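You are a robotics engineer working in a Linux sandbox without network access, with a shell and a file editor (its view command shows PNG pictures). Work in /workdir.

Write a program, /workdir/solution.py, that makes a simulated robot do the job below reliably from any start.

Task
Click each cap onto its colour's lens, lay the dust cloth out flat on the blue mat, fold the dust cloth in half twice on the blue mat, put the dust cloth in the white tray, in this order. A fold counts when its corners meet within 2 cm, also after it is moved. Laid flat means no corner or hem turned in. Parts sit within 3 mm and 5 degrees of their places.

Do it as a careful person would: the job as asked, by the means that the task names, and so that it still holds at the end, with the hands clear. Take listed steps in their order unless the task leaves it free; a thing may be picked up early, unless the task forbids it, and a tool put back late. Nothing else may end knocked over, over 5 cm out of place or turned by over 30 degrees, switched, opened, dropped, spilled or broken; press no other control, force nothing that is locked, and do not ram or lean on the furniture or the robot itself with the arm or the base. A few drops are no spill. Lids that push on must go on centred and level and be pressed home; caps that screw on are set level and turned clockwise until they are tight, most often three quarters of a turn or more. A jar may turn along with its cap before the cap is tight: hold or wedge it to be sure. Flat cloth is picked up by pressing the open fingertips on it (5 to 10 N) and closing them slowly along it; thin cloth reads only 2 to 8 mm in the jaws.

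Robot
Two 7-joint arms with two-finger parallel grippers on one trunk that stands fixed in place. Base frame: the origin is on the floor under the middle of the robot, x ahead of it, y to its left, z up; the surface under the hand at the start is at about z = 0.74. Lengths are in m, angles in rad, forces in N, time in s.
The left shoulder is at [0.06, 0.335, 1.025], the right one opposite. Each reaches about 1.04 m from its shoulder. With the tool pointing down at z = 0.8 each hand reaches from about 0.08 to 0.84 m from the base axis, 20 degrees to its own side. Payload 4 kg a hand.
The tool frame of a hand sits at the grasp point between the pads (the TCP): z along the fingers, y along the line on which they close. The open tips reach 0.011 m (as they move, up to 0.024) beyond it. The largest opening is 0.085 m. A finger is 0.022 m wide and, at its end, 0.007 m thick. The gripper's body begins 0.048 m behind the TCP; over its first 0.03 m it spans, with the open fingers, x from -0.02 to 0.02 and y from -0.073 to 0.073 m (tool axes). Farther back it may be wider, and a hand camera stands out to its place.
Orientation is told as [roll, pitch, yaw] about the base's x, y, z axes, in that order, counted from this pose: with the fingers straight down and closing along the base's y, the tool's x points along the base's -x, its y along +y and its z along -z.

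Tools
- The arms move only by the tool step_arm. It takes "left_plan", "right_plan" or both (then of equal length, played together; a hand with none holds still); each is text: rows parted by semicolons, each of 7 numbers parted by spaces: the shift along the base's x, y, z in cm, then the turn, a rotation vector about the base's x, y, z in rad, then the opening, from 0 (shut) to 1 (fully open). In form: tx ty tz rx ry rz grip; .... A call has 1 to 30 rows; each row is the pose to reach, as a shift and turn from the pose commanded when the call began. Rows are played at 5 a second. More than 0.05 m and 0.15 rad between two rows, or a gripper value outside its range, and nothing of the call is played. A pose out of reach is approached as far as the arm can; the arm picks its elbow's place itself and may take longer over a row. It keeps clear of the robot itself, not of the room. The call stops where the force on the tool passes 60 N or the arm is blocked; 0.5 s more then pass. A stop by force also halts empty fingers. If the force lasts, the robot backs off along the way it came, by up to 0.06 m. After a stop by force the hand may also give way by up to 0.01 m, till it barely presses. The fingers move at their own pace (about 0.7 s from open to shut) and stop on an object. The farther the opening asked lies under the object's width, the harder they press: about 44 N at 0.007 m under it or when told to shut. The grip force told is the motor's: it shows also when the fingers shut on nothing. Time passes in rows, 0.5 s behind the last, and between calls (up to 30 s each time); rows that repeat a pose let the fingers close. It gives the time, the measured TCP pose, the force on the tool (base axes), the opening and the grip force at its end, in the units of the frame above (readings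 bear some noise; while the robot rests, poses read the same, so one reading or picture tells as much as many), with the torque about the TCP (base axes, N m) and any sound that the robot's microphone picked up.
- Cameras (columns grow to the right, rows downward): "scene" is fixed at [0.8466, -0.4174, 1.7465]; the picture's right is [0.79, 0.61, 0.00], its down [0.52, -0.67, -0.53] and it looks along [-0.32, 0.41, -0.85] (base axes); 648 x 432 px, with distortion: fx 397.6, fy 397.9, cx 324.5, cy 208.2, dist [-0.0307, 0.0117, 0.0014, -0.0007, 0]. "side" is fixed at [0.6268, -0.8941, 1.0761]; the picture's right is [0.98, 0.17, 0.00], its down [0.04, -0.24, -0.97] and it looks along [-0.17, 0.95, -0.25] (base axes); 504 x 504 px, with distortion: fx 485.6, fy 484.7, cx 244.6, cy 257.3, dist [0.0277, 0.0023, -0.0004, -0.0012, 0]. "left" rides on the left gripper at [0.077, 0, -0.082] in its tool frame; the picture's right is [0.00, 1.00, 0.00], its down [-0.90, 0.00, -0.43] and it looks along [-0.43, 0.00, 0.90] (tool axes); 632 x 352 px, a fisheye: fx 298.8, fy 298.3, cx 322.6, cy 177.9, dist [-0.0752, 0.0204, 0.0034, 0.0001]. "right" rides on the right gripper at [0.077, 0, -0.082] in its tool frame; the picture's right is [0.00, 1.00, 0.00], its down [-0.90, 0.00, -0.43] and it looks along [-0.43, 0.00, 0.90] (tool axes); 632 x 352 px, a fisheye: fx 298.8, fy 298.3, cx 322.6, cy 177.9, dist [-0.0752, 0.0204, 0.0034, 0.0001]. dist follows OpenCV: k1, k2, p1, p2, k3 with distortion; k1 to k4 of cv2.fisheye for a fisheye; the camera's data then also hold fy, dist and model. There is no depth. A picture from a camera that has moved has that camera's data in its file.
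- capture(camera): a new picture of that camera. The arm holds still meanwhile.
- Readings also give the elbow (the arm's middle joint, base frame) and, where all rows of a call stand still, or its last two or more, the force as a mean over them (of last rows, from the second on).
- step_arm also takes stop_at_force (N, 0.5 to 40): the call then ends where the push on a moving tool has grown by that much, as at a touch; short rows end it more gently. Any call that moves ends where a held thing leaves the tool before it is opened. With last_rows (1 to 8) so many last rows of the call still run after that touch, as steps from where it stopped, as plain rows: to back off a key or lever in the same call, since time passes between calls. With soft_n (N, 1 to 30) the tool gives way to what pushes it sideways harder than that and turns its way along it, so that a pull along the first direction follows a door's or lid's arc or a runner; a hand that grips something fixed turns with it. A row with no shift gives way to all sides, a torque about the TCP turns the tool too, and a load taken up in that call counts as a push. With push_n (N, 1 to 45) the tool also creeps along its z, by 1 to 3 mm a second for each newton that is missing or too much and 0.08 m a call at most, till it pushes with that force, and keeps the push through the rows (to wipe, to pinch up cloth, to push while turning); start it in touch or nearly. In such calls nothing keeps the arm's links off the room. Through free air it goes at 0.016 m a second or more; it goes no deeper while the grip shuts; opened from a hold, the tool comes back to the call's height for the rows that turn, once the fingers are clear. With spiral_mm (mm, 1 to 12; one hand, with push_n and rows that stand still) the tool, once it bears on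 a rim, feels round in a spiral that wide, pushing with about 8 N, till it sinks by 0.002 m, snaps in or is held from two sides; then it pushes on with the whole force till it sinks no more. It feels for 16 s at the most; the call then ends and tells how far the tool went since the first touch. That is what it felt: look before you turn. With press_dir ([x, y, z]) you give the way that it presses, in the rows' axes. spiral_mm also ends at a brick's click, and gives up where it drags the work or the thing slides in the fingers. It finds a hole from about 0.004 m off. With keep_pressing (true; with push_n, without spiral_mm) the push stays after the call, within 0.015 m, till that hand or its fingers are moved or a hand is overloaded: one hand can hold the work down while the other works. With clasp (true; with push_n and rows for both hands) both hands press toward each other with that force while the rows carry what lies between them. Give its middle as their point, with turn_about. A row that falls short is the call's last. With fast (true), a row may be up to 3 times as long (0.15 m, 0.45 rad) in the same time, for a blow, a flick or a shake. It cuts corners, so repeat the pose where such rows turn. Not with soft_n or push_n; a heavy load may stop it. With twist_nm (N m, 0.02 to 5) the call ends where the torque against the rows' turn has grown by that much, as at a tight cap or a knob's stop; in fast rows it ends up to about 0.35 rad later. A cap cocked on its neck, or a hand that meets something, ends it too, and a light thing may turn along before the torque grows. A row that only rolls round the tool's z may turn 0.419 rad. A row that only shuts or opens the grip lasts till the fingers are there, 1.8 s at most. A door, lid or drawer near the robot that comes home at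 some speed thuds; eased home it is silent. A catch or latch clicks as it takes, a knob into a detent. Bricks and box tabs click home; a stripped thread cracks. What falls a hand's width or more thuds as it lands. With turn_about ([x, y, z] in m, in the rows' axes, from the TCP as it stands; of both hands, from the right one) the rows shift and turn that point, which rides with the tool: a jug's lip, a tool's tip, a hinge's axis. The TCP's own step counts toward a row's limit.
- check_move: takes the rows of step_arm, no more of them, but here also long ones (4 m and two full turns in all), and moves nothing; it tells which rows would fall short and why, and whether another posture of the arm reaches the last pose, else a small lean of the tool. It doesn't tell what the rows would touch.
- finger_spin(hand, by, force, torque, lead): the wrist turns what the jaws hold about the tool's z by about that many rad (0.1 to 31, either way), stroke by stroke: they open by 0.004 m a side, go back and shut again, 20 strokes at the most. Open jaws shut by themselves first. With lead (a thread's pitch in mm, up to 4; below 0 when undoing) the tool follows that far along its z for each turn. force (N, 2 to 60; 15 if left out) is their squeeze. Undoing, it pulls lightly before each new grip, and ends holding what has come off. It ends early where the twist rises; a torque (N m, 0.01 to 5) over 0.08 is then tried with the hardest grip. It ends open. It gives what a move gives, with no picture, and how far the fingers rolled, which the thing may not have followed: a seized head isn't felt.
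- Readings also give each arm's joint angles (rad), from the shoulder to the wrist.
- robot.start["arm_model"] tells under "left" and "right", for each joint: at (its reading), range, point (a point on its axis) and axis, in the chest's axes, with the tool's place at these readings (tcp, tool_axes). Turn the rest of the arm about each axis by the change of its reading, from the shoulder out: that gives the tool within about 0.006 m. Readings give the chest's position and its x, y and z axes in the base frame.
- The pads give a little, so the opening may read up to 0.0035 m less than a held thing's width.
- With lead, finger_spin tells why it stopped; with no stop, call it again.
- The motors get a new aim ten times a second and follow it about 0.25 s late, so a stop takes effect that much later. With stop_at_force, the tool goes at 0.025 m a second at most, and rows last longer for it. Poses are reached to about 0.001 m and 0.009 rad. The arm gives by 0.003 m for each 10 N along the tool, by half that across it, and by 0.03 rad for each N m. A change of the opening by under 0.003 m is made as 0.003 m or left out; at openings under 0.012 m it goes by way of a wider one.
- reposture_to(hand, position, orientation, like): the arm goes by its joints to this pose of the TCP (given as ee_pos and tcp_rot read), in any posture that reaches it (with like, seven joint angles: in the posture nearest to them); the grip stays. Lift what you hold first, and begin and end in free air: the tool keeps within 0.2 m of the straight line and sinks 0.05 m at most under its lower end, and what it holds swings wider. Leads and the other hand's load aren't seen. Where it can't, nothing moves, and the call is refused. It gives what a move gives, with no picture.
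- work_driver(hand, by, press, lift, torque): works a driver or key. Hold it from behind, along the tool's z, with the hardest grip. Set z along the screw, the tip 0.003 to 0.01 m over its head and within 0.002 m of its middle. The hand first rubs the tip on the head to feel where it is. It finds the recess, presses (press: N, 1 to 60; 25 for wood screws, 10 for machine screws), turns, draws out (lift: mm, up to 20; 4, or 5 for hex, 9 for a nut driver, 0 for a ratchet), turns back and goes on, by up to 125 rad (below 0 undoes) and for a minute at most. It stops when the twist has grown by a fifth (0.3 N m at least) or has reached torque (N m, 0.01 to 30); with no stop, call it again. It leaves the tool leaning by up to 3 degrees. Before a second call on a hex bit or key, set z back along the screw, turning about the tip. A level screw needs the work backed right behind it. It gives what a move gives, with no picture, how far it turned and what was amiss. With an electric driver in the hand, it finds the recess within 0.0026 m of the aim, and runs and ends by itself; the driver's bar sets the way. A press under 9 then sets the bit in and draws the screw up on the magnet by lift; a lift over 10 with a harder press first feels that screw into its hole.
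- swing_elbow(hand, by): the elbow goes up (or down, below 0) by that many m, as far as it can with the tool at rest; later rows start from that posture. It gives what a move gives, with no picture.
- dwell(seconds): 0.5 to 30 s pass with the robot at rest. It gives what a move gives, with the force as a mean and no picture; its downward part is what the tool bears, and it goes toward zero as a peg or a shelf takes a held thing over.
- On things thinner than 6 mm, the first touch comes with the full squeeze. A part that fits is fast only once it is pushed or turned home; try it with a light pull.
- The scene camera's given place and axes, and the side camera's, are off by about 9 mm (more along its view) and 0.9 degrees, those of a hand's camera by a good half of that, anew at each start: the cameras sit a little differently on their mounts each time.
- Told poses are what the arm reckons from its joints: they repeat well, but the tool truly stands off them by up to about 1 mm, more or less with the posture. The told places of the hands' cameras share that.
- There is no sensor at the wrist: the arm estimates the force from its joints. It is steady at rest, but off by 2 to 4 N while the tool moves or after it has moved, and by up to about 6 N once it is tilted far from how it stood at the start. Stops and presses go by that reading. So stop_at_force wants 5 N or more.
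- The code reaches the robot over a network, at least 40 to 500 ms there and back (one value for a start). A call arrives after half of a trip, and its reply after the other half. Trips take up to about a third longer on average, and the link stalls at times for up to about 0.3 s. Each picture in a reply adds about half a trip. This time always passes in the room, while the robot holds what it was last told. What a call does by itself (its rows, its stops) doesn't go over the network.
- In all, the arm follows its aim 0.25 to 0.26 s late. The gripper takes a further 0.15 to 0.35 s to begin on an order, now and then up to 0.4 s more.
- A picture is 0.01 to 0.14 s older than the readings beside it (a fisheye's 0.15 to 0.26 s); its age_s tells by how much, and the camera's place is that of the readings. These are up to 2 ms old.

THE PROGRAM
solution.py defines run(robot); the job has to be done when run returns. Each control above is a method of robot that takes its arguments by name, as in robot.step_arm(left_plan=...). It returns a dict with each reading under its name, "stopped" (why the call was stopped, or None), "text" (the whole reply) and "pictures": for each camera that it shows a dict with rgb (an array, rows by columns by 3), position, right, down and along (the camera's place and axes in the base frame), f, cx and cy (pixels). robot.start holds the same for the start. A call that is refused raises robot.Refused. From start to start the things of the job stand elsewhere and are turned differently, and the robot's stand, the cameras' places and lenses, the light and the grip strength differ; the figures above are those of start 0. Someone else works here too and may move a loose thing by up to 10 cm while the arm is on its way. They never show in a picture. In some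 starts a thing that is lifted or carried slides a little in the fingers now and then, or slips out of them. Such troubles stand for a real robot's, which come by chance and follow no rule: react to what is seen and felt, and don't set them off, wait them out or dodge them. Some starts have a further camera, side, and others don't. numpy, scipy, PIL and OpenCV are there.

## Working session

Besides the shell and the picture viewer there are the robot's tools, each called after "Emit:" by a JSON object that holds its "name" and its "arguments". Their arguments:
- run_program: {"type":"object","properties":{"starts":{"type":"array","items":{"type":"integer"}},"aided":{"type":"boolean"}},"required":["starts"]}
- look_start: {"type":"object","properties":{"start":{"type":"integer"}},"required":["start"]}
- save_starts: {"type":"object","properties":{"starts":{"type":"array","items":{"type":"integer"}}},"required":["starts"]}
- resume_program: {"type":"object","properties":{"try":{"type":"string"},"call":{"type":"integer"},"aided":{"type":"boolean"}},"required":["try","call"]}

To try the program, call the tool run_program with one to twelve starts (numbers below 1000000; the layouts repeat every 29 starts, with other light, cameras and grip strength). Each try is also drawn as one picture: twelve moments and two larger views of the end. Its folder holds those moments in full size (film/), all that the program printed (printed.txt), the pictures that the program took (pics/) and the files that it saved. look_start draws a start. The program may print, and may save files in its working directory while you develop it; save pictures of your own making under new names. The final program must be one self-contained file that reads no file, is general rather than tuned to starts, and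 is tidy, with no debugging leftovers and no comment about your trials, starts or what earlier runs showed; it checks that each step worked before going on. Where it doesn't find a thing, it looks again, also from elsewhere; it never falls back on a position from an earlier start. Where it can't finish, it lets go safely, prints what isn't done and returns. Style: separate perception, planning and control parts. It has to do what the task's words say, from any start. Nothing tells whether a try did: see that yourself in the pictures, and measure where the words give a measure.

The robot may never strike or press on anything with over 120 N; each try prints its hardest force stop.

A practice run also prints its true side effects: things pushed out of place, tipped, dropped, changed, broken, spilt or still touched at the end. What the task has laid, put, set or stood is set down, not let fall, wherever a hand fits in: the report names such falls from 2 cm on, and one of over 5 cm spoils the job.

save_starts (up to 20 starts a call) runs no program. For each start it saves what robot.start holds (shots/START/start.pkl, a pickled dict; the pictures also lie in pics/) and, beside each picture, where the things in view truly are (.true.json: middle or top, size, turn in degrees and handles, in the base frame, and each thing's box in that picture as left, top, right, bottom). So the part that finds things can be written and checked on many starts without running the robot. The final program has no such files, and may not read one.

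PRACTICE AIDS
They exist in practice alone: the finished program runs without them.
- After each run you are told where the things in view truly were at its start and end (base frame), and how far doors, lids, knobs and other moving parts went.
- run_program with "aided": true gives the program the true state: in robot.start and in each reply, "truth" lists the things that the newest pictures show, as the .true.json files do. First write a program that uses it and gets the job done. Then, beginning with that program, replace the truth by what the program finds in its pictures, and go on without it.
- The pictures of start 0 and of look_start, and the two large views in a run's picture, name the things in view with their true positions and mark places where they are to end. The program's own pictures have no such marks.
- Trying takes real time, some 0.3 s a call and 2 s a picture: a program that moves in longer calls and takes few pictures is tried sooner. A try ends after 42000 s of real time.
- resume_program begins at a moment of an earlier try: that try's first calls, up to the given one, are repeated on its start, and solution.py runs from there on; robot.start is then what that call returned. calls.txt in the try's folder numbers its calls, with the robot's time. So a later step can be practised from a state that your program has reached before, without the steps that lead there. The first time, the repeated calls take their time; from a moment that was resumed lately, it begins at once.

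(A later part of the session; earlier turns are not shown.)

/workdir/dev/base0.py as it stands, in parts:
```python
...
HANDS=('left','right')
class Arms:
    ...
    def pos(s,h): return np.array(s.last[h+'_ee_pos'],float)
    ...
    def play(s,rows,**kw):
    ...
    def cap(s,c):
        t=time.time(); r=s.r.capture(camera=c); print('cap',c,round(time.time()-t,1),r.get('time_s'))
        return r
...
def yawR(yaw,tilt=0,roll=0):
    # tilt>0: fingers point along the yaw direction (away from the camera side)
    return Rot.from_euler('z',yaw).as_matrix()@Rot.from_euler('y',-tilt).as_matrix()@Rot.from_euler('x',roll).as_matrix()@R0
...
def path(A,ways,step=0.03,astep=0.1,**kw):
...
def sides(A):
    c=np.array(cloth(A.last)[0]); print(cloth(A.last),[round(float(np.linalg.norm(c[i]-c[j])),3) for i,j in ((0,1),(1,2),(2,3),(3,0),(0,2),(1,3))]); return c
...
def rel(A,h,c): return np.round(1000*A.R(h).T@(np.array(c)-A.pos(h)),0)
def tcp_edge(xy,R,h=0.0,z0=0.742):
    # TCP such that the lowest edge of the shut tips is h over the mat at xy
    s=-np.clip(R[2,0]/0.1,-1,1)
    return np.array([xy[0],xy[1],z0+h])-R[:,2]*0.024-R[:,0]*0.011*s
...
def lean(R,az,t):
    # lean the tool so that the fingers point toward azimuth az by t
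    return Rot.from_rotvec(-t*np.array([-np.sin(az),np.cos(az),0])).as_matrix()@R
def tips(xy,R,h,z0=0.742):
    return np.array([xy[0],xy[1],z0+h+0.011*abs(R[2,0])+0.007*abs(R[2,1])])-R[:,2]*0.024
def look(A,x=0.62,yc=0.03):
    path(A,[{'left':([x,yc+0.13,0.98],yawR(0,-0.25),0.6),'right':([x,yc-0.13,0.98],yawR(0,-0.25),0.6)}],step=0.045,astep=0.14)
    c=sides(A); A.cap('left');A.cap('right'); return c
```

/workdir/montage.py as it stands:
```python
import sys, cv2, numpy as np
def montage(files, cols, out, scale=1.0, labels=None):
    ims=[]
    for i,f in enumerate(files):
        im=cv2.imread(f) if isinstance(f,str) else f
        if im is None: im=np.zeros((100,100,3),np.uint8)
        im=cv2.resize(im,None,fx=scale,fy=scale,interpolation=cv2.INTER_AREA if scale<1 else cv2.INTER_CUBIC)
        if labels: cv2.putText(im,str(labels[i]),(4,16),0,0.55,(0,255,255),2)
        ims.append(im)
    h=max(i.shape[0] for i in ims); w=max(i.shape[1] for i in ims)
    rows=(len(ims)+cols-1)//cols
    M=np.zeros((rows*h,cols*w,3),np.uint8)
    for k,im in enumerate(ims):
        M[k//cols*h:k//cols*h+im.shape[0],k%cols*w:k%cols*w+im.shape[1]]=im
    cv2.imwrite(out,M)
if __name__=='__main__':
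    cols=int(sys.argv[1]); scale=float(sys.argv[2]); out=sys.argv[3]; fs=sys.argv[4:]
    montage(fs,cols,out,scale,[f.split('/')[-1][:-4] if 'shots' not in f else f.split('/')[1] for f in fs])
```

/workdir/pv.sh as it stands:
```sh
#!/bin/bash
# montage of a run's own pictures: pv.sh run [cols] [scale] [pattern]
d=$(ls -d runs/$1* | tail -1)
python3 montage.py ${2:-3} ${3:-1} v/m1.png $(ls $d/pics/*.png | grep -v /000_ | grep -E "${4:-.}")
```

View /workdir/v/m1.png

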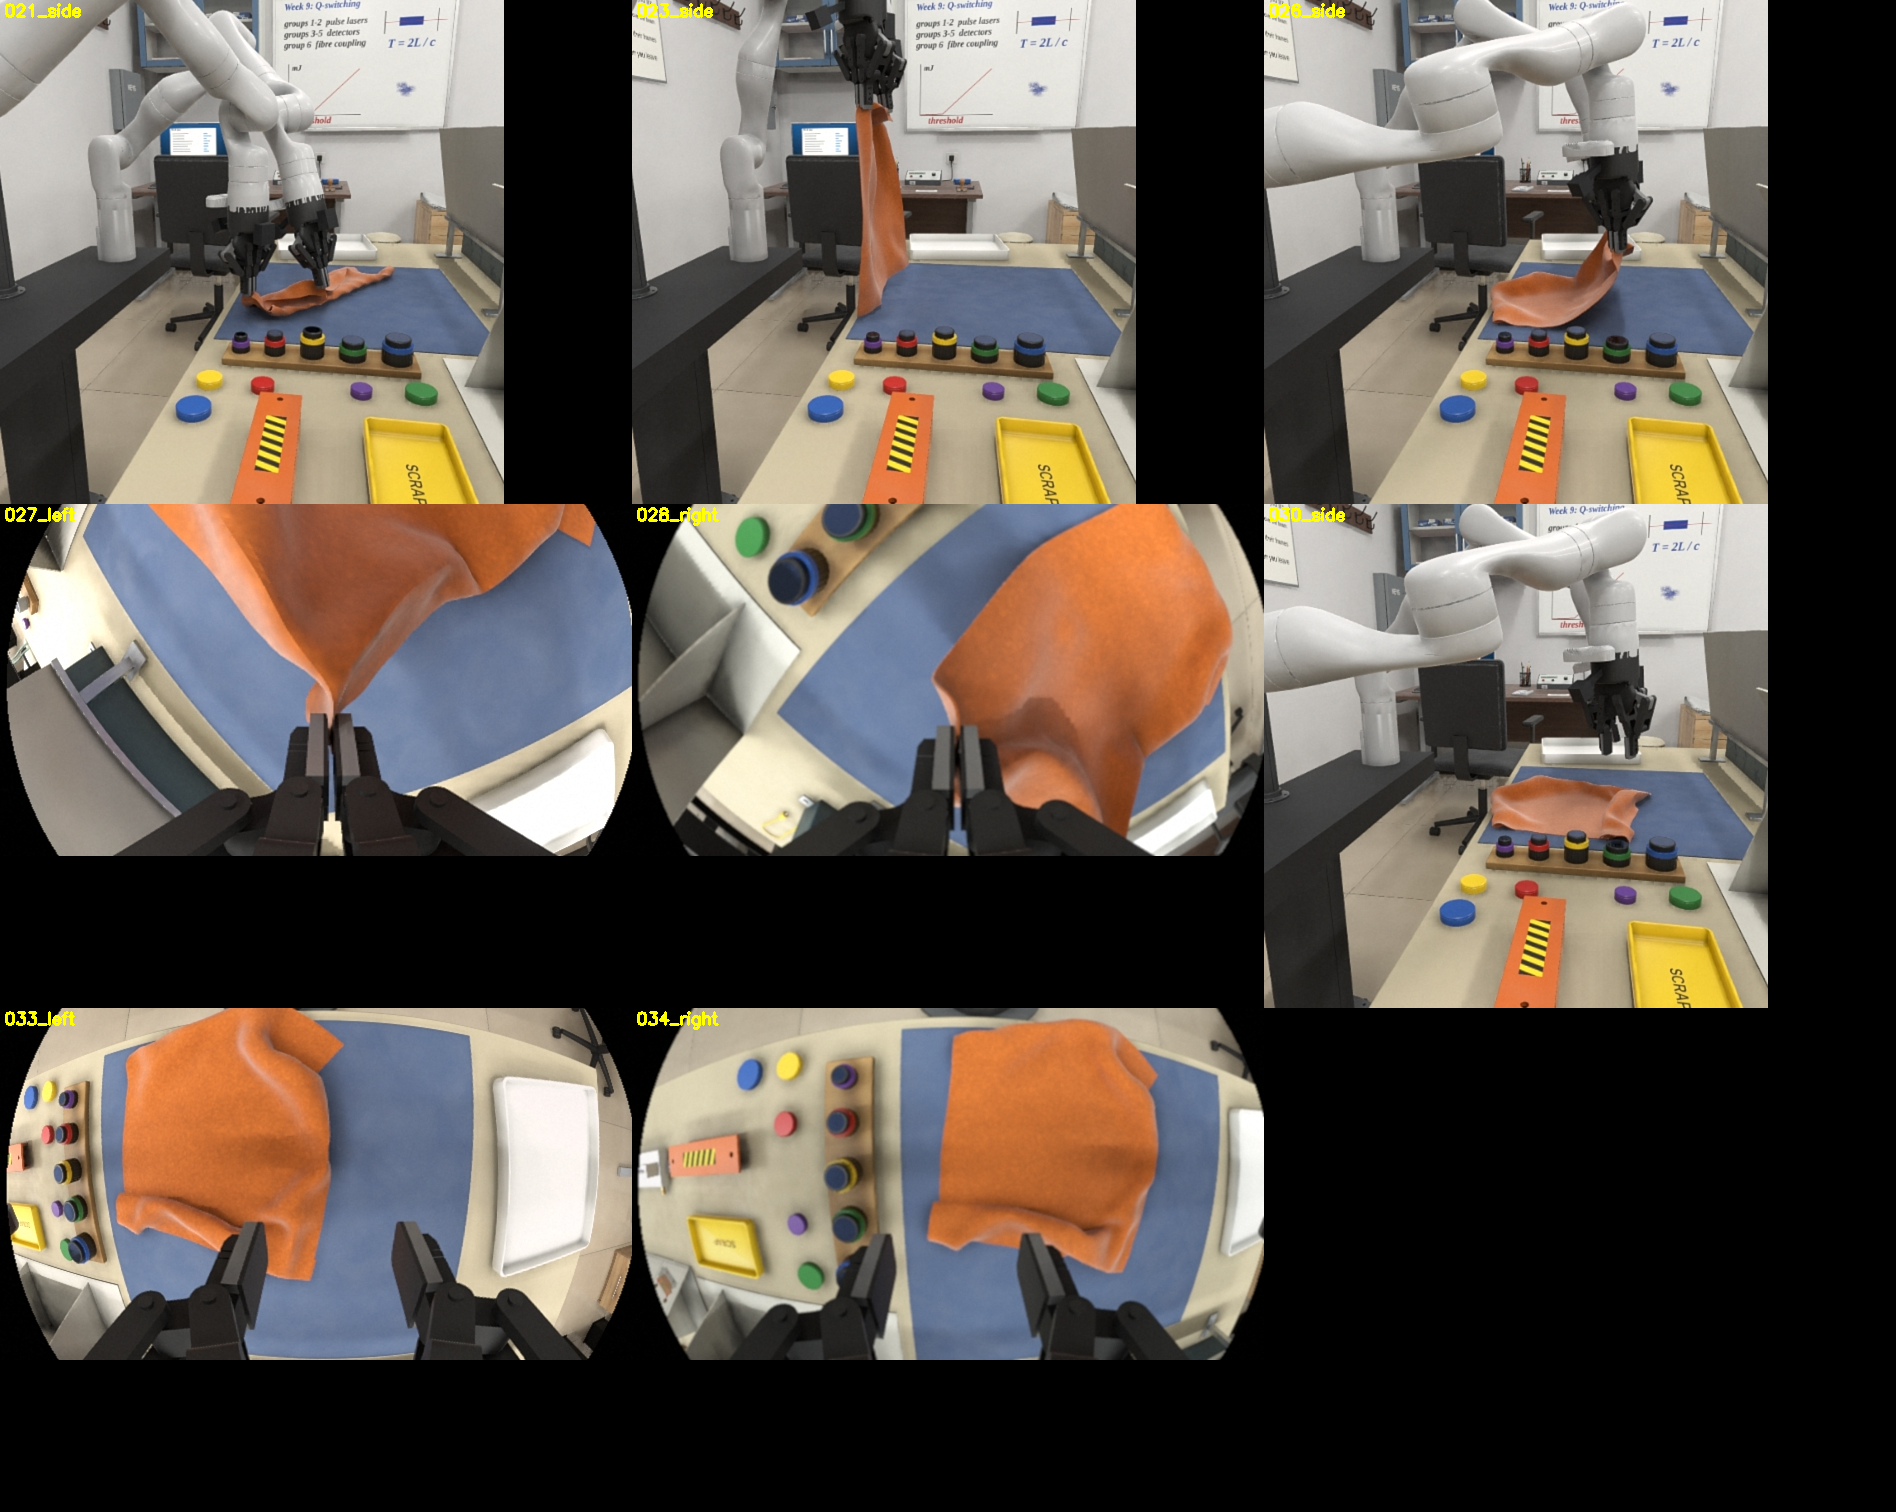

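```bash
cd /workdir; python3 -m pip list 2>/dev/null | head -30; cat > dev/cam.py <<'E'
import numpy as np, cv2, json
def load(f):
    d=json.load(open(f[:-4]+'.json')); d['rgb']=cv2.imread(f)[:,:,::-1].copy(); return d
def ray(d,uv):
    K=np.array([[d['f'],0,d['cx']],[0,d['fy'],d['cy']],[0,0,1.]]); uv=np.array(uv,float).reshape(-1,1,2)
    if d['model']=='fisheye': n=cv2.fisheye.undistortPoints(uv,K,np.array(d['dist'],float))
    else: n=cv2.undistortPoints(uv,K,np.array(d['dist'],float))
    n=n.reshape(-1,2); v=n[:,:1]*np.array(d['right'])+n[:,1:]*np.array(d['down'])+np.array(d['along'])
    return v/np.linalg.norm(v,axis=1,keepdims=True)
def tri(obs):
    A=np.zeros((3,3));b=np.zeros(3)
    for d,uv in obs:
        v=ray(d,uv)[0];P=np.eye(3)-np.outer(v,v);A+=P;b+=P@np.array(d['position'])
    return np.linalg.solve(A,b)
def onz(d,uv,z):
    v=ray(d,uv);p=np.array(d['position']);return p+v*((z-p[2])/v[:,2:])
E
python3 - <<'E'
import sys; sys.path.insert(0,'dev')
from cam import *
sc=load('shots/0/pics/000_scene.png');sd=load('shots/0/pics/000_side.png')
print('board far top',tri([(sc,(588,105)),(sd,(441,127))]))
s4=load('shots/4/pics/000_scene.png');s5=load('shots/5/pics/000_scene.png');s2=load('shots/2/pics/000_scene.png');s1=load('shots/1/pics/000_scene.png')
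print('board left top',tri([(s4,(1221-648,507-432)),(s5,(1564-1296,758-432)),(s2,(1857-1296,102))]))
print('board right top',tri([(s4,(1140-648,640-432)),(s5,(1416-1296,585-432))]))
print('leaflet top left',tri([(s4,(1045-648,700-432)),(s2,(1661-1296,327)),(s1,(1087-648,272))]))
L=load('runs/003_start0/pics/002_right.png')
print('table edge',onz(L,[(200,8),(100,40)],0.74),'mat corner',onz(L,[(392,11)],0.742))
L=load('runs/003_start0/pics/004_right.png')
print('leaflet foot',onz(L,[(355,253),(60,234)],0.742))
E
```

```text
board far top [0.91010411 0.51207    1.08848751]
board left top [0.90510714 0.36772987 1.07884717]
board right top [ 0.91712324 -0.19168804  1.0722499 ]
leaflet top left [ 0.83165995 -0.32664176  0.98986534]
table edge [[ 0.43269479 -0.30505951  0.74      ]
 [ 0.43683143 -0.41575415  0.74      ]] mat corner [[ 0.4421949  -0.15998709  0.742     ]]
leaflet foot [[ 0.80624301 -0.18134957  0.742     ]
 [ 0.81629782 -0.59245875  0.742     ]]
```

```bash
cd /workdir; cat dev/base0.py > solution.py; cat >> solution.py <<'E'
def run(robot):
    A=Arms(robot); A.grip={'left':0,'right':0}
    yc=0.03; w=0.122
    def both(x,z,g=0,w=w,f=1,t=0.0):
        Rl=lean(yawR(-0.6+f*1.4,0.3*(1-f)),-0.3,0.15+t); Rr=lean(yawR(-0.68+f*0.85),0.3,t)
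        return {'left':(tips([x,yc+w],Rl,z),Rl,g),'right':(tips([x,yc-w],Rr,z),Rr,g)}
    path(A,[both(0.52,0.25,w=0.11,f=0.6),both(0.47,0.37),both(0.40,0.37)],step=0.04,astep=0.13)
    c=sides(A); print(rel(A,'right',c[0]),rel(A,'left',c[1]))
    path(A,[both(0.40,0.31),both(0.47,0.29,t=0.1),both(0.72,0.06,t=0.25),both(0.78,0.025,t=0.3),both(0.81,0.008,t=0.3)],step=0.025)
    c=sides(A); print(rel(A,'right',c[0]),rel(A,'left',c[1]));A.cap('side');A.cap('left');A.cap('right')
    path(A,[both(0.81,0.008,0.5,t=0.3),both(0.81,0.06,0.5,t=0.3)],step=0.025)
    sides(A); A.cap('side')
    look(A)
E
```

```text
(no output)
```

Emit:
{"name": "resume_program", "arguments": {"try": "004_start0", "call": 15, "aided": true}}

```text
start 0: the program ran to its end; ended at 50 s after 10 calls; force stops 0; side effects: none; picture: runs/010_start0/film.png
truly, at the start (base frame, m): purple lens cap middle [0.678, -0.304, 0.746], turned -99.0 degrees; red lens cap middle [0.549, -0.31, 0.746], turned -93.0 degrees; yellow lens cap middle [0.474, -0.306, 0.746], turned -72.0 degrees; green lens cap middle [0.754, -0.298, 0.746], turned -80.0 degrees; blue lens cap middle [0.472, -0.378, 0.746], turned 99.0 degrees; dust cloth middle [0.632, 0.123, 0.751], its own corners [[0.472, -0.053, 0.743], [0.631, -0.012, 0.743], [0.796, 0.29, 0.761], [0.654, 0.249, 0.743]], 39% lying open; blue mat top [0.675, 0.09, 0.742], turned -90.0 degrees; white tray top [0.618, 0.49, 0.744], turned -83.0 degrees; chamber cover middle [0.58, -0.47, 0.757], turned -90.0 degrees; scrap tray middle [0.72, -0.47, 0.751], turned -90.0 degrees
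truly, at the end (base frame, m): purple lens cap middle [0.678, -0.304, 0.746], turned -99.0 degrees; red lens cap middle [0.549, -0.31, 0.746], turned -93.0 degrees; yellow lens cap middle [0.474, -0.306, 0.746], turned -72.0 degrees; green lens cap middle [0.754, -0.298, 0.746], turned -80.0 degrees; blue lens cap middle [0.472, -0.378, 0.746], turned 99.0 degrees; dust cloth middle [0.661, 0.018, 0.744], its own corners [[0.868, -0.116, 0.743], [0.835, 0.148, 0.743], [0.46, 0.157, 0.743], [0.481, -0.141, 0.743]], 96% lying open; blue mat top [0.675, 0.09, 0.742], turned -90.0 degrees; white tray top [0.618, 0.49, 0.744], turned -83.0 degrees; white tray middle [0.618, 0.49, 0.755], turned -83.0 degrees; chamber cover middle [0.58, -0.47, 0.757], turned -90.0 degrees; microscope leaflet middle [0.901, -0.39, 0.873], turned 90.0 degrees; scrap tray middle [0.72, -0.47, 0.751], turned -90.0 degrees
step 19.4 s t 36.7 None [] {'left': ([0.3959, 0.1532, 1.1374], [-0.126, -0.07, 0.801], [0.7, -1.2, 0.1], 0.0021), 'right': ([0.4001, -0.0919, 1.1357], [-0.004, 0.002, 0.176], [1.0, 0.7, 0.2], 0.0021)}
([[0.403, -0.092, 1.111], [0.411, 0.149, 1.097], [0.388, 0.182, 0.77], [0.376, -0.088, 0.747]], 0.15, 1.128) [0.242, 0.329, 0.271, 0.365, 0.438, 0.424]
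[-3. -1. 25.] [-5. -9. 42.]
step 26.1 s t 42.5 None [] {'left': ([0.8007, 0.1551, 0.7772], [-0.41, -0.197, 0.845], [-1.4, -0.6, 0.2], 0.0021), 'right': ([0.8031, -0.0938, 0.7761], [0.042, -0.293, 0.161], [1.2, 0.1, -0.7], 0.0021)}
([[0.813, -0.091, 0.754], [0.827, 0.145, 0.747], [0.46, 0.157, 0.743], [0.481, -0.141, 0.743]], 0.9, 0.773) [0.237, 0.367, 0.299, 0.336, 0.432, 0.449]
[-3.  0. 24.] [ -4. -12.  39.]
cap side 2.3 None
cap left 2.3 None
cap right 2.4 None
step 6.6 s t 45.3 None [] {'left': ([0.7993, 0.1549, 0.8281], [-0.409, -0.197, 0.845], [0.5, -2.6, -0.3], 0.0421), 'right': ([0.8031, -0.0942, 0.8284], [0.039, -0.3, 0.168], [0.7, -0.7, -1.0], 0.0421)}
([[0.868, -0.116, 0.743], [0.835, 0.148, 0.743], [0.46, 0.157, 0.743], [0.481, -0.141, 0.743]], 0.96, 0.771) [0.266, 0.375, 0.299, 0.388, 0.491, 0.457]
cap side 1.0 None
step 2.4 s t 48.9 None [] {'left': ([0.6202, 0.1598, 0.9808], [0.002, 0.255, -0.004], [0.9, -1.2, 1.5], 0.0512), 'right': ([0.6201, -0.1001, 0.9796], [0.0, 0.244, -0.004], [0.5, 1.6, -0.1], 0.0507)}
([[0.868, -0.116, 0.743], [0.835, 0.148, 0.743], [0.46, 0.157, 0.743], [0.481, -0.141, 0.743]], 0.96, 0.771) [0.266, 0.375, 0.299, 0.388, 0.491, 0.457]
cap left 1.3 None
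cap right 1.1 None
```

```bash
cd /workdir; ./pv.sh 010 3 0.7 '02[2-9]|03'; tail -3 runs/010*/calls.txt
```

```text
23 48.9 s step_arm
24 49.2 s capture
25 49.6 s capture
```

View /workdir/v/m1.png

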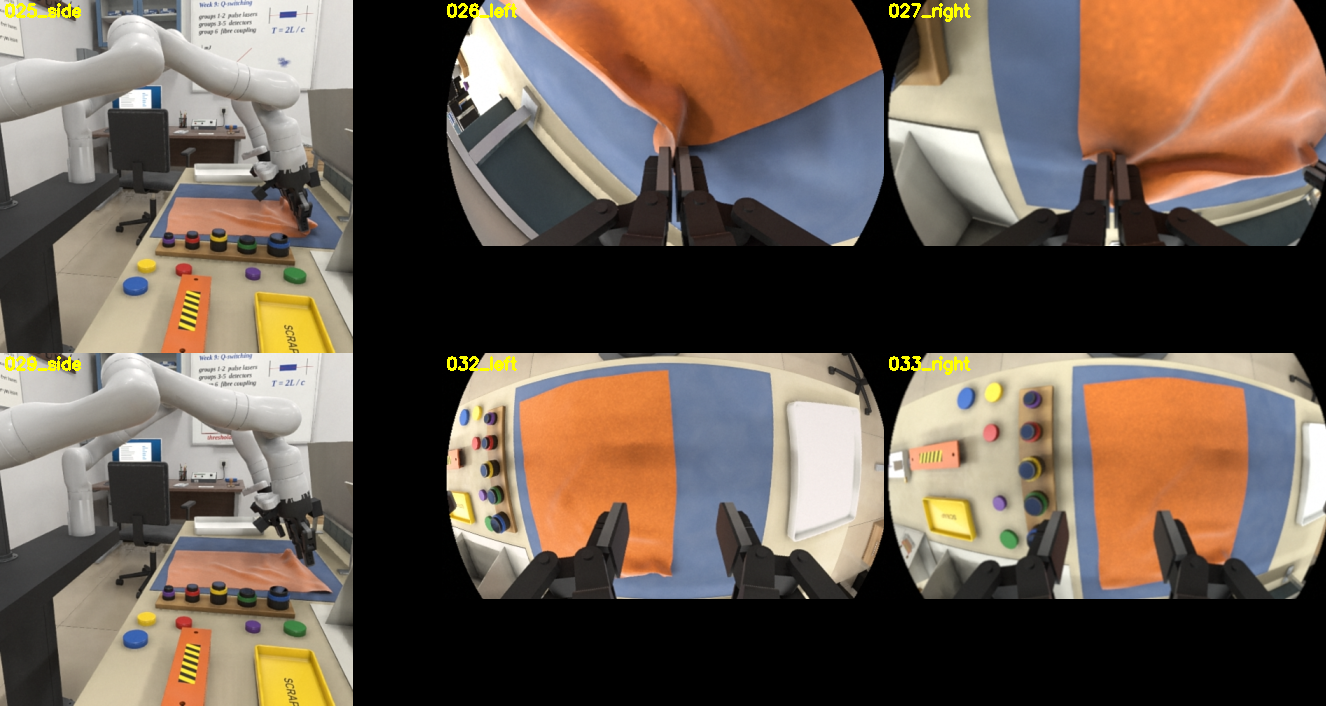

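```bash
cd /workdir; cat >> dev/base0.py <<'E'
def pinch4(A,tg,g0=0.5,n=5,force=7,hold=2,h0=0.001):
    # tg: hand -> (xy, R, shift while closing)
    path(A,[{h:(tcp_edge(xy,R,0.03),R,g0) for h,(xy,R,s) in tg.items()},{h:(tcp_edge(xy,R,h0),R,g0) for h,(xy,R,s) in tg.items()}],step=0.04,astep=0.13)
    rows={}
    for h,(xy,R,s) in tg.items():
        p=A.pos(h); s=np.array([s[0],s[1],0])
        rows[h]=[(p,R,g0)]*hold+[(p+s*max(0,k-1)/n,R,g0*max(0,1-k/n)) for k in range(1,n+2)]
    return A.play(rows,push_n=force)
def wipe(A,h,xy,d,R,force=3):
    path(A,[{h:(tcp_edge(xy,R,0.03),R,0)},{h:(tcp_edge(xy,R,0.001),R,0)}],step=0.04,astep=0.13)
    p=A.pos(h); d=np.array([d[0],d[1],0]); n=int(np.linalg.norm(d)/0.012)+1
    A.play({h:[(p,R,0)]+[(p+d*k/n,R,0) for k in range(1,n+1)]},push_n=force)
    path(A,[{h:(A.pos(h)+[0,0,0.03],R,0)}])
E
cat dev/base0.py > solution.py; cat >> solution.py <<'E'
def run(robot):
    A=Arms(robot); A.grip={'left':0.6,'right':0.6}
    R=yawR(0,0.38)
    path(A,[{'left':([0.78,0.13,0.83],R,0),'right':([0.78,-0.12,0.83],R,0.5)}],step=0.045,astep=0.14)
    wipe(A,'left',[0.82,0.13],[0.012,0.035],R)
    c=sides(A)
    ex=(c[0]-c[3]+c[1]-c[2])[:2]; ex/=np.linalg.norm(ex); ey=np.array([-ex[1],ex[0]])
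    R=yawR(np.arctan2(ex[1],ex[0]),0.38)
    pinch4(A,{'left':(c[1,:2]-0.025*ex-0.03*ey,R,-0.02*ey),'right':(c[0,:2]-0.025*ex+0.03*ey,R,0.02*ey)})
    c2=sides(A); print(rel(A,'right',c2[0]),rel(A,'left',c2[1]))
    s={'left':c[1,:2]-0.025*ex-0.048*ey,'right':c[0,:2]-0.025*ex+0.048*ey}
    e={'left':c[2,:2]+0.025*ex-0.048*ey,'right':c[3,:2]+0.025*ex+0.048*ey}
    ways=[]
    for f,z in [(0.03,0.03),(0.25,0.11),(0.5,0.13),(0.75,0.10),(0.95,0.04),(1,0.015)]:
        Rf=yawR(np.arctan2(ex[1],ex[0]),0.38+0.2*f)
        ways.append({h:(tcp_edge(s[h]+(e[h]-s[h])*f,Rf,z),Rf,0) for h in HANDS})
    path(A,ways[:3],step=0.025); sides(A); A.cap('side')
    path(A,ways[3:],step=0.025)
    c2=sides(A); print(rel(A,'right',c2[0]),rel(A,'left',c2[1])); A.cap('side');A.cap('left');A.cap('right')
    path(A,[{h:(p,R,0.5) for h,(p,R,g) in ways[-1].items()},{h:(p+[-0.03,0,0.04],R,0.5) for h,(p,R,g) in ways[-1].items()}])
    c=look(A,0.56); A.cap('side'); print('GAP',np.round(1000*(c[0]-c[3])),np.round(1000*(c[1]-c[2])))
E
```

```text
(no output)
```

Emit:
{"name": "resume_program", "arguments": {"try": "010_start0", "call": 25, "aided": true}}

```text
start 0: the program ran to its end; ended at 76 s after 17 calls; force stops 0; side effects: none; picture: runs/011_start0/film.png
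truly, at the start (base frame, m): purple lens cap middle [0.678, -0.304, 0.746], turned -99.0 degrees; red lens cap middle [0.549, -0.31, 0.746], turned -93.0 degrees; yellow lens cap middle [0.474, -0.306, 0.746], turned -72.0 degrees; green lens cap middle [0.754, -0.298, 0.746], turned -80.0 degrees; blue lens cap middle [0.472, -0.378, 0.746], turned 99.0 degrees; dust cloth middle [0.632, 0.123, 0.751], its own corners [[0.472, -0.053, 0.743], [0.631, -0.012, 0.743], [0.796, 0.29, 0.761], [0.654, 0.249, 0.743]], 39% lying open; blue mat top [0.675, 0.09, 0.742], turned -90.0 degrees; white tray top [0.618, 0.49, 0.744], turned -83.0 degrees; chamber cover middle [0.58, -0.47, 0.757], turned -90.0 degrees; scrap tray middle [0.72, -0.47, 0.751], turned -90.0 degrees
truly, at the end (base frame, m): purple lens cap middle [0.678, -0.304, 0.746], turned -99.0 degrees; red lens cap middle [0.549, -0.31, 0.746], turned -93.0 degrees; yellow lens cap middle [0.474, -0.306, 0.746], turned -72.0 degrees; green lens cap middle [0.754, -0.298, 0.746], turned -80.0 degrees; blue lens cap middle [0.472, -0.378, 0.746], turned 99.0 degrees; dust cloth middle [0.543, 0.014, 0.746], its own corners [[0.521, -0.144, 0.745], [0.489, 0.133, 0.747], [0.466, 0.161, 0.743], [0.491, -0.134, 0.743]], 45% lying open; blue mat top [0.675, 0.09, 0.742], turned -90.0 degrees; white tray top [0.618, 0.49, 0.744], turned -83.0 degrees; white tray middle [0.618, 0.49, 0.755], turned -83.0 degrees; chamber cover middle [0.58, -0.47, 0.757], turned -90.0 degrees
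eft': ([0.8209, 0.1296, 0.7688], [-0.002, -0.377, -0.003], [0.1, -1.6, -0.1], 0.0)}
step 7.1 s t 56.0 None [] {'left': ([0.8333, 0.1652, 0.7688], [0.002, -0.386, 0.005], [-1.5, -1.7, 0.1], 0.0)}
step 3.9 s t 57.2 None [] {'left': ([0.8333, 0.1647, 0.7989], [-0.002, -0.377, -0.004], [-0.9, -1.2, 0.5], 0.0)}
([[0.876, -0.101, 0.743], [0.844, 0.191, 0.743], [0.455, 0.154, 0.743], [0.483, -0.141, 0.743]], 1.0, 0.747) [0.294, 0.391, 0.296, 0.395, 0.492, 0.49]
step 2.0 s t 58.8 None [] {'left': ([0.8237, 0.1592, 0.7686], [0.002, -0.384, 0.098], [-0.7, -1.2, 0.1], 0.0429), 'right': ([0.8492, -0.0736, 0.7691], [-0.005, -0.377, 0.103], [-0.5, 0.5, 1.3], 0.0429)}
step 10.7 s t 61.8 None [] {'left': ([0.8311, 0.1389, 0.7689], [-0.004, -0.389, 0.104], [-1.8, -1.0, 6.7], 0.0016), 'right': ([0.8519, -0.054, 0.7697], [0.0, -0.388, 0.096], [1.0, -0.4, 7.5], 0.0023)}
([[0.881, -0.066, 0.743], [0.832, 0.161, 0.749], [0.471, 0.164, 0.743], [0.492, -0.135, 0.743]], 0.93, 0.765) [0.232, 0.361, 0.3, 0.395, 0.47, 0.451]
[-16. -15.  35.] [ 5. 22. 20.]
step 15.8 s t 64.9 None [] {'left': ([0.6508, 0.1252, 0.8907], [0.002, -0.466, 0.096], [-0.6, -1.3, -1.2], 0.0016), 'right': ([0.6716, -0.0739, 0.8908], [0.002, -0.469, 0.1], [-0.3, 1.7, 0.9], 0.0023)}
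([[0.702, -0.078, 0.853], [0.657, 0.146, 0.855], [0.469, 0.163, 0.743], [0.492, -0.135, 0.743]], 0.53, 0.884) [0.228, 0.219, 0.299, 0.244, 0.353, 0.345]
cap side 1.9 None
step 12.8 s t 68.2 None [] {'left': ([0.4806, 0.108, 0.783], [0.0, -0.58, 0.094], [-0.8, -1.6, -0.2], 0.0016), 'right': ([0.499, -0.09, 0.7831], [0.003, -0.579, 0.096], [-1.3, 1.4, -0.5], 0.0023)}
([[0.534, -0.093, 0.748], [0.49, 0.129, 0.747], [0.466, 0.161, 0.743], [0.49, -0.133, 0.743]], 0.44, 0.779) [0.226, 0.04, 0.295, 0.06, 0.263, 0.262]
[-10.  -6.  48.] [10. 20. 36.]
cap side 2.4 None
cap left 3.1 None
cap right 3.0 None
step 6.6 s t 71.4 None [] {'left': ([0.4509, 0.1082, 0.8237], [0.002, -0.584, 0.103], [-1.1, -2.0, -1.3], 0.0424), 'right': ([0.4697, -0.0917, 0.8235], [-0.005, -0.585, 0.099], [-1.4, -0.9, -0.7], 0.0424)}
step 2.3 s t 74.6 None [] {'left': ([0.5604, 0.1605, 0.9803], [-0.005, 0.253, -0.004], [-0.1, -0.7, 0.8], 0.0515), 'right': ([0.5594, -0.0995, 0.9799], [0.003, 0.251, 0.0], [0.5, -0.3, 0.3], 0.0512)}
([[0.521, -0.144, 0.745], [0.489, 0.133, 0.747], [0.466, 0.161, 0.743], [0.491, -0.134, 0.743]], 0.45, 0.765) [0.279, 0.036, 0.296, 0.032, 0.31, 0.267]
cap left 1.3 None
cap right 1.1 None
cap side 1.1 None
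GAP [ 30. -10.   2.] [ 23. -28.   4.]
```

```bash
cd /workdir; python3 montage.py 3 0.8 v/m1.png $(ls runs/011*/pics/*.png | tail -7); cat runs/011*/calls.txt | tail -18 | tr '\n' ';'
```

```text
25 49.6 s capture;26 52.8 s step_arm;27 54.2 s step_arm;28 56.0 s step_arm;29 57.2 s step_arm;30 58.8 s step_arm;31 61.8 s step_arm;32 64.9 s step_arm;33 65.2 s capture;34 68.2 s step_arm;35 68.5 s capture;36 68.9 s capture;37 69.4 s capture;38 71.4 s step_arm;39 74.6 s step_arm;40 74.9 s capture;41 75.3 s capture;42 75.7 s capture;
```

View /workdir/v/m1.png

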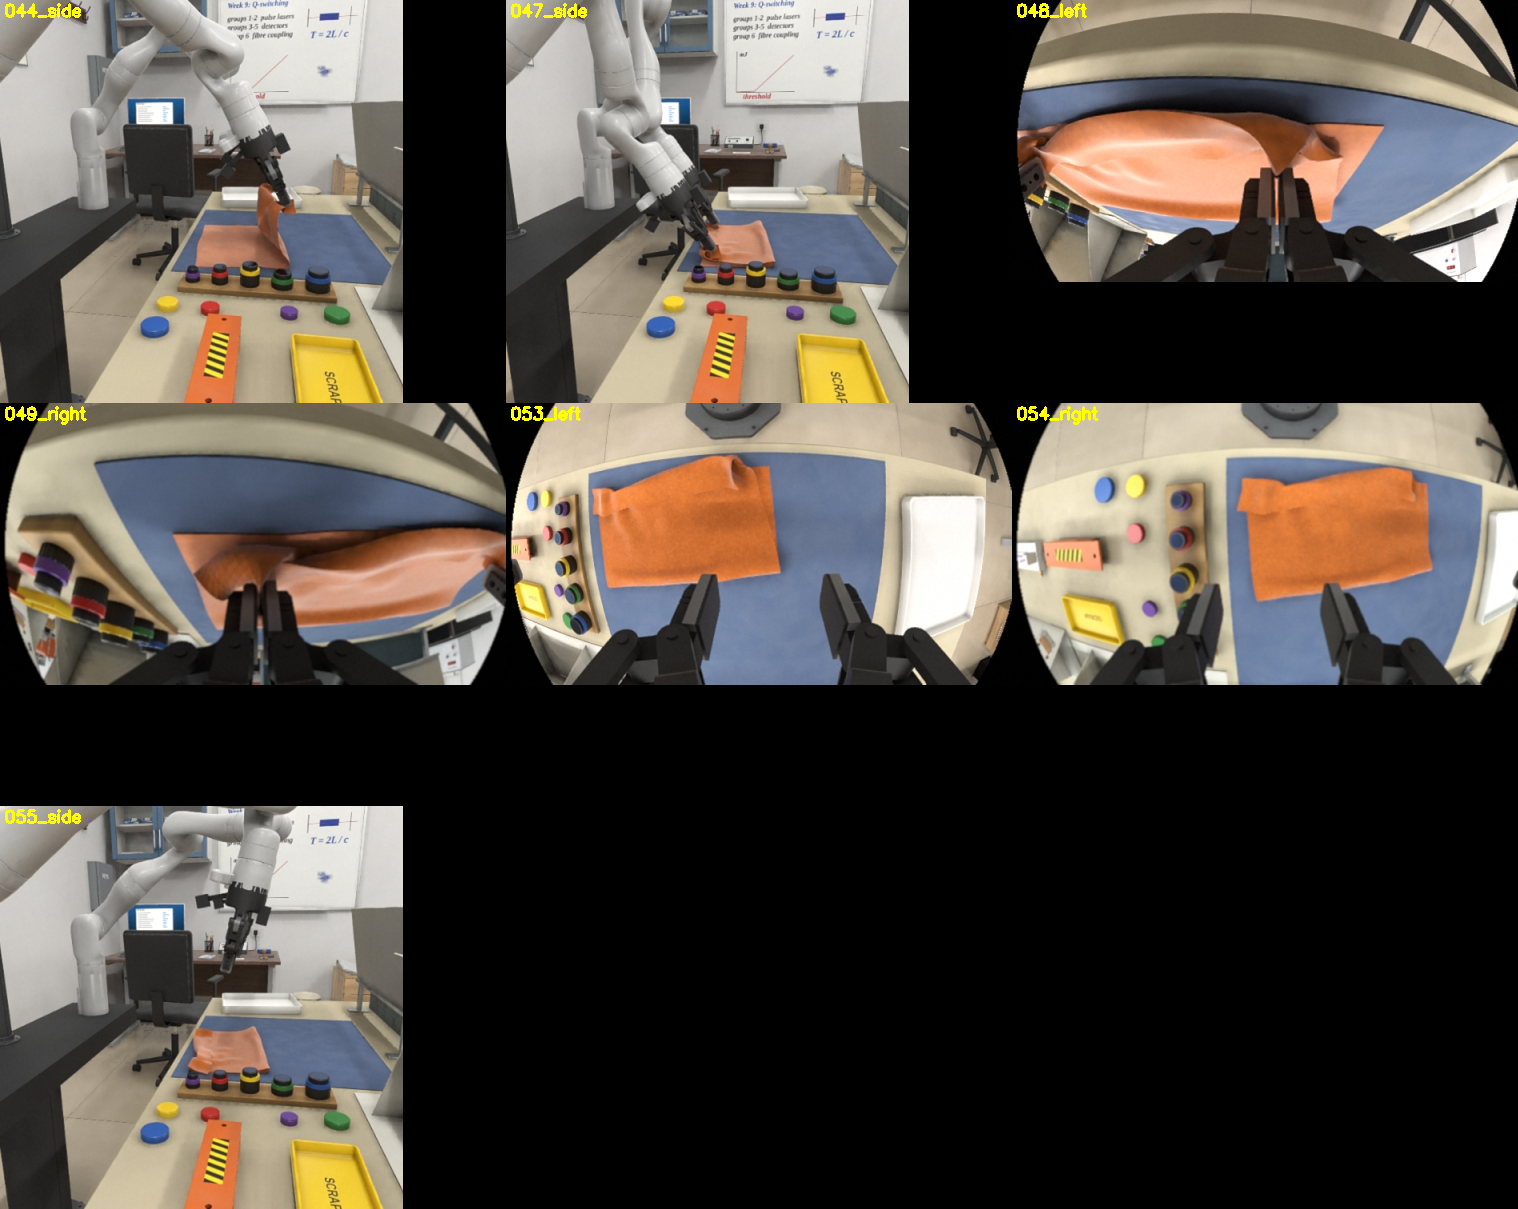

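```bash
cd /workdir; cat >> dev/cam.py <<'E'
def project(d,P):
    P=np.asarray(P,float); q=(P-np.array(d['position']))@np.array([d['right'],d['down'],d['along']]).T
    k=d['dist']
    if d['model']=='fisheye':
        r=np.hypot(q[...,0],q[...,1]); th=np.arctan2(r,q[...,2]); t2=th*th
        s=th*(1+t2*(k[0]+t2*(k[1]+t2*(k[2]+t2*k[3]))))/np.maximum(r,1e-9); x,y=q[...,0]*s,q[...,1]*s
    else:
        x,y=q[...,0]/q[...,2],q[...,1]/q[...,2]; r2=x*x+y*y; s=1+r2*(k[0]+r2*(k[1]+r2*k[4]))
        x,y=x*s+2*k[2]*x*y+k[3]*(r2+2*x*x),y*s+k[2]*(r2+2*y*y)+2*k[3]*x*y
    return np.stack([d['cx']+d['f']*x,d['cy']+d['fy']*y],-1)
def ortho(d,x0,x1,y0,y1,res=0.001,z=0.744):
    # rows: x, cols: y (as the hand camera sees it)
    X,Y=np.meshgrid(np.arange(x0,x1,res),np.arange(y0,y1,res),indexing='ij')
    uv=project(d,np.stack([X,Y,np.full_like(X,z)],-1)).astype(np.float32)
    return cv2.remap(d['rgb'],uv[...,0],uv[...,1],cv2.INTER_CUBIC)
E
python3 - <<'E'
import sys; sys.path.insert(0,'dev')
from cam import *
from montage import montage
def enh(o):
    g=cv2.GaussianBlur(o[...,0].astype(np.float32)+o[...,1]+o[...,2],(0,0),1.5)
    h=g-cv2.GaussianBlur(g,(0,0),10)
    return cv2.cvtColor(np.clip(128+h*6,0,255).astype(np.uint8),cv2.COLOR_GRAY2BGR)
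a=ortho(load('runs/011_start0/pics/054_right.png'),0.43,0.70,-0.18,0.2,0.0006,0.747)
b=ortho(load('runs/003_start0/pics/014_left.png'),0.52,0.79,-0.05,0.33,0.0006,0.76)
montage([a[...,::-1].copy(),enh(a),b[...,::-1].copy(),enh(b)],2,'v/m1.png')
E
```

```text
(no output)
```

View /workdir/v/m1.png

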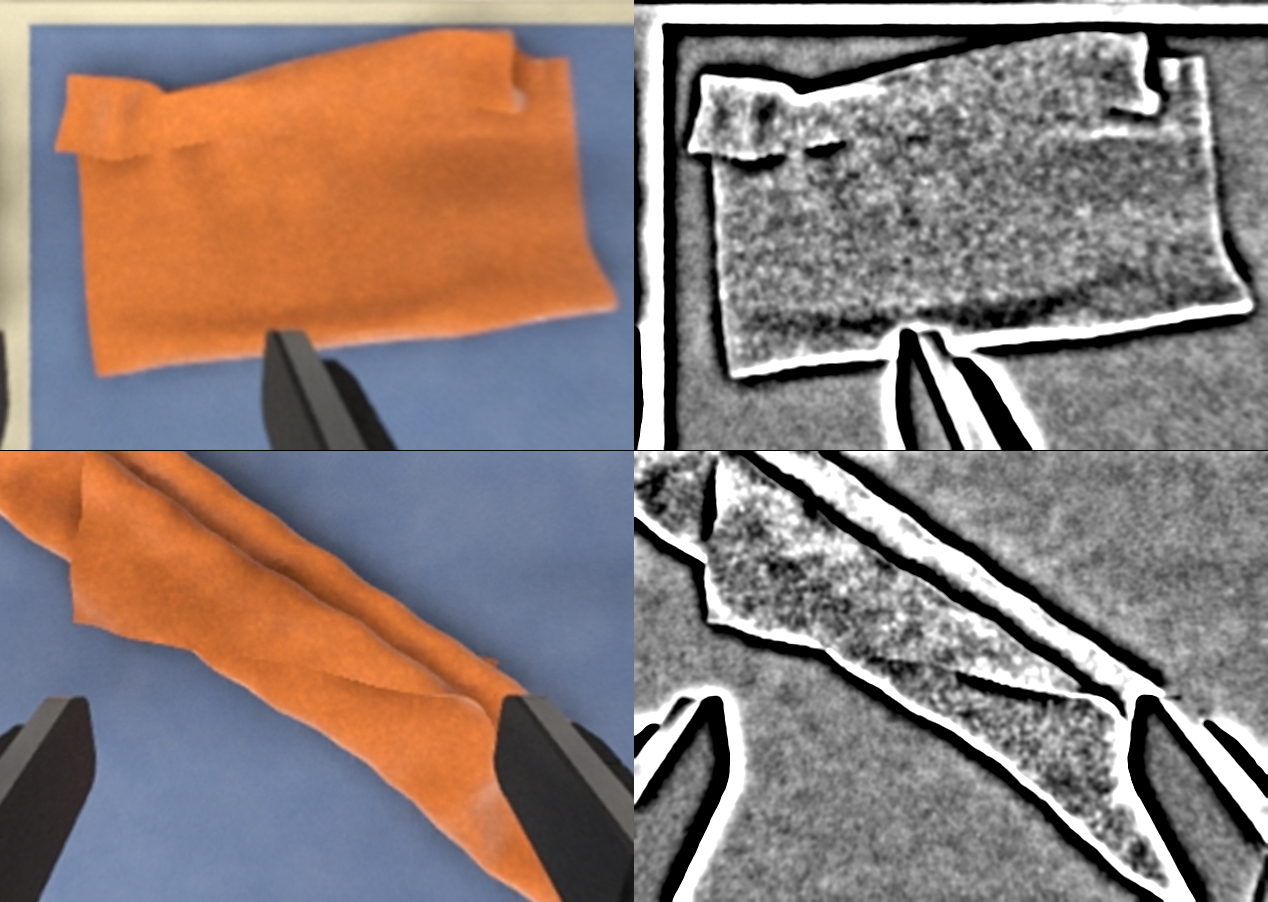

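```bash
cd /workdir; cat dev/base0.py > solution.py; cat >> solution.py <<'E'
def run(robot):
    A=Arms(robot); A.grip={'left':0,'right':0.5}
    c=sides(A)
    ex=(c[0]-c[3]+c[1]-c[2])[:2]; ex/=np.linalg.norm(ex); ey=np.array([-ex[1],ex[0]]); th=np.arctan2(ex[1],ex[0])
    R={'left':yawR(th+np.pi/2),'right':yawR(th-np.pi/2)}
    s={'left':(c[1,:2]+c[2,:2])/2-0.02*ey,'right':(c[0,:2]+c[3,:2])/2+0.02*ey}
    path(A,[{h:(tcp_edge(s[h],R[h],0.06),R[h],0.55) for h in HANDS}],step=0.045,astep=0.145)
    pinch4(A,{h:(s[h],R[h],(0,0)) for h in HANDS},g0=0.55)
    sides(A)
    w=np.linalg.norm(s['left']-s['right'])/2; yc=0.02
    def both(x,z,g=0,t=0):
        RR={'left':lean(yawR(np.pi/2),0,t),'right':lean(yawR(-np.pi/2),0,t)}
        return {h:(tips([x,yc+k*w],RR[h],z),RR[h],g) for h,k in (('left',1),('right',-1))}
    path(A,[{h:(A.pos(h)+[0,0,0.05],R[h],0) for h in HANDS},both(0.67,0.19,0,0.1),both(0.75,0.19,0,0.35)],step=0.025)
    sides(A); A.cap('side');A.cap('left')
    path(A,[both(0.68,0.14,0,0.35),both(0.53,0.03,0,0.5),both(0.49,0.01,0,0.6)],step=0.025)
    sides(A); A.cap('side');A.cap('left');A.cap('right')
    path(A,[both(0.49,0.012,0.3,0.6),both(0.46,0.05,0.3,0.6)])
    c=look(A,0.56); A.cap('side'); print('GAP',np.round(1000*(c[0]-c[3])),np.round(1000*(c[1]-c[2])))
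E
```

```text
(no output)
```

Emit:
{"name": "resume_program", "arguments": {"try": "011_start0", "call": 29, "aided": true}}

```text
start 0: the program ran to its end; ended at 87 s after 15 calls; force stops 0; side effects: none; picture: runs/012_start0/film.png
truly, at the start (base frame, m): purple lens cap middle [0.678, -0.304, 0.746], turned -99.0 degrees; red lens cap middle [0.549, -0.31, 0.746], turned -93.0 degrees; yellow lens cap middle [0.474, -0.306, 0.746], turned -72.0 degrees; green lens cap middle [0.754, -0.298, 0.746], turned -80.0 degrees; blue lens cap middle [0.472, -0.378, 0.746], turned 99.0 degrees; dust cloth middle [0.632, 0.123, 0.751], its own corners [[0.472, -0.053, 0.743], [0.631, -0.012, 0.743], [0.796, 0.29, 0.761], [0.654, 0.249, 0.743]], 39% lying open; blue mat top [0.675, 0.09, 0.742], turned -90.0 degrees; white tray top [0.618, 0.49, 0.744], turned -83.0 degrees; chamber cover middle [0.58, -0.47, 0.757], turned -90.0 degrees; scrap tray middle [0.72, -0.47, 0.751], turned -90.0 degrees
truly, at the end (base frame, m): purple lens cap middle [0.678, -0.304, 0.746], turned -99.0 degrees; red lens cap middle [0.549, -0.31, 0.746], turned -93.0 degrees; yellow lens cap middle [0.474, -0.306, 0.746], turned -72.0 degrees; green lens cap middle [0.754, -0.298, 0.746], turned -80.0 degrees; blue lens cap middle [0.472, -0.378, 0.746], turned 99.0 degrees; dust cloth middle [0.573, 0.02, 0.744], its own corners [[0.668, -0.132, 0.744], [0.671, 0.164, 0.744], [0.665, 0.17, 0.743], [0.667, -0.126, 0.743]], 54% lying open; blue mat top [0.675, 0.09, 0.742], turned -90.0 degrees; white tray top [0.618, 0.49, 0.744], turned -83.0 degrees; white tray middle [0.618, 0.49, 0.755], turned -83.0 degrees; chamber cover middle [0.58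, -0.47, 0.757], turned -90.0 degrees
([[0.876, -0.101, 0.743], [0.844, 0.191, 0.743], [0.455, 0.154, 0.743], [0.483, -0.141, 0.743]], 1.0, 0.747) [0.294, 0.391, 0.296, 0.395, 0.492, 0.49]
step 2.8 s t 60.5 None [] {'left': ([0.651, 0.1528, 0.8252], [0.004, -0.003, 1.677], [0.9, -0.3, 1.1], 0.0468), 'right': ([0.6777, -0.1015, 0.8257], [0.002, -0.002, -1.469], [-1.8, 0.4, 0.6], 0.0468)}
step 1.9 s t 61.7 None [] {'left': ([0.6525, 0.1518, 0.7681], [0.0, -0.002, 1.662], [0.0, -0.7, 0.8], 0.0468), 'right': ([0.678, -0.1013, 0.7679], [-0.002, 0.005, -1.47], [0.0, 0.3, 0.1], 0.0468)}
step 29.8 s t 70.1 None [] {'left': ([0.6536, 0.1515, 0.7672], [-0.005, 0.002, 1.672], [-1.7, -1.0, 8.9], 0.0023), 'right': ([0.6787, -0.1002, 0.7674], [0.002, -0.004, -1.479], [-1.4, 1.0, 7.3], 0.0023)}
([[0.857, -0.107, 0.743], [0.83, 0.187, 0.743], [0.472, 0.154, 0.743], [0.508, -0.143, 0.743]], 0.91, 0.763) [0.295, 0.36, 0.299, 0.351, 0.465, 0.461]
step 14.4 s t 73.3 None [] {'left': ([0.7404, 0.148, 0.9526], [-0.346, -0.002, 1.569], [-1.1, -0.9, -1.6], 0.0023), 'right': ([0.7405, -0.1089, 0.9535], [0.344, 0.001, -1.568], [0.5, 0.4, 0.2], 0.0023)}
([[0.748, -0.132, 0.757], [0.747, 0.162, 0.753], [0.744, 0.166, 0.746], [0.725, -0.118, 0.75]], 0.1, 0.945) [0.294, 0.009, 0.285, 0.028, 0.298, 0.281]
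cap side 1.8 None
cap left 3.1 None
step 20.8 s t 78.3 None [] {'left': ([0.4765, 0.148, 0.7756], [-0.6, 0.001, 1.573], [-1.2, -2.2, -0.8], 0.0023), 'right': ([0.4763, -0.1063, 0.7752], [0.6, -0.002, -1.567], [-0.8, 1.5, 0.9], 0.0023)}
([[0.669, -0.132, 0.744], [0.671, 0.164, 0.744], [0.665, 0.17, 0.743], [0.667, -0.126, 0.743]], 0.52, 0.769) [0.296, 0.009, 0.296, 0.006, 0.302, 0.29]
cap side 2.7 None
cap left 3.5 None
cap right 3.3 None
step 6.8 s t 81.0 None [] {'left': ([0.4462, 0.1472, 0.8154], [-0.599, 0.002, 1.572], [0.6, -1.6, -1.3], 0.0255), 'right': ([0.4465, -0.1082, 0.8153], [0.601, 0.002, -1.576], [-0.8, -0.6, -0.2], 0.0255)}
step 3.8 s t 86.0 None [] {'left': ([0.5602, 0.1605, 0.9811], [-0.005, 0.25, -0.004], [-0.2, 0.4, 1.4], 0.0515), 'right': ([0.5597, -0.0999, 0.9806], [0.006, 0.256, 0.005], [-0.1, -1.2, 1.3], 0.0515)}
([[0.668, -0.132, 0.744], [0.671, 0.164, 0.744], [0.665, 0.17, 0.743], [0.667, -0.126, 0.743]], 0.54, 0.758) [0.296, 0.009, 0.296, 0.006, 0.302, 0.29]
cap left 1.3 None
cap right 1.0 None
cap side 1.0 None
GAP [ 1. -6.  1.] [ 6. -6.  1.]
```

```bash
cd /workdir; python3 montage.py 4 0.7 v/m1.png $(ls runs/012*/pics/*.png | tail -8); cat runs/012*/calls.txt | tail -16 | tr '\n' ';'
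```

```text
29 57.2 s step_arm;30 60.5 s step_arm;31 61.7 s step_arm;32 70.1 s step_arm;33 73.3 s step_arm;34 73.6 s capture;35 74.0 s capture;36 78.3 s step_arm;37 78.5 s capture;38 78.9 s capture;39 79.3 s capture;40 81.0 s step_arm;41 86.0 s step_arm;42 86.3 s capture;43 86.7 s capture;44 87.1 s capture;
```

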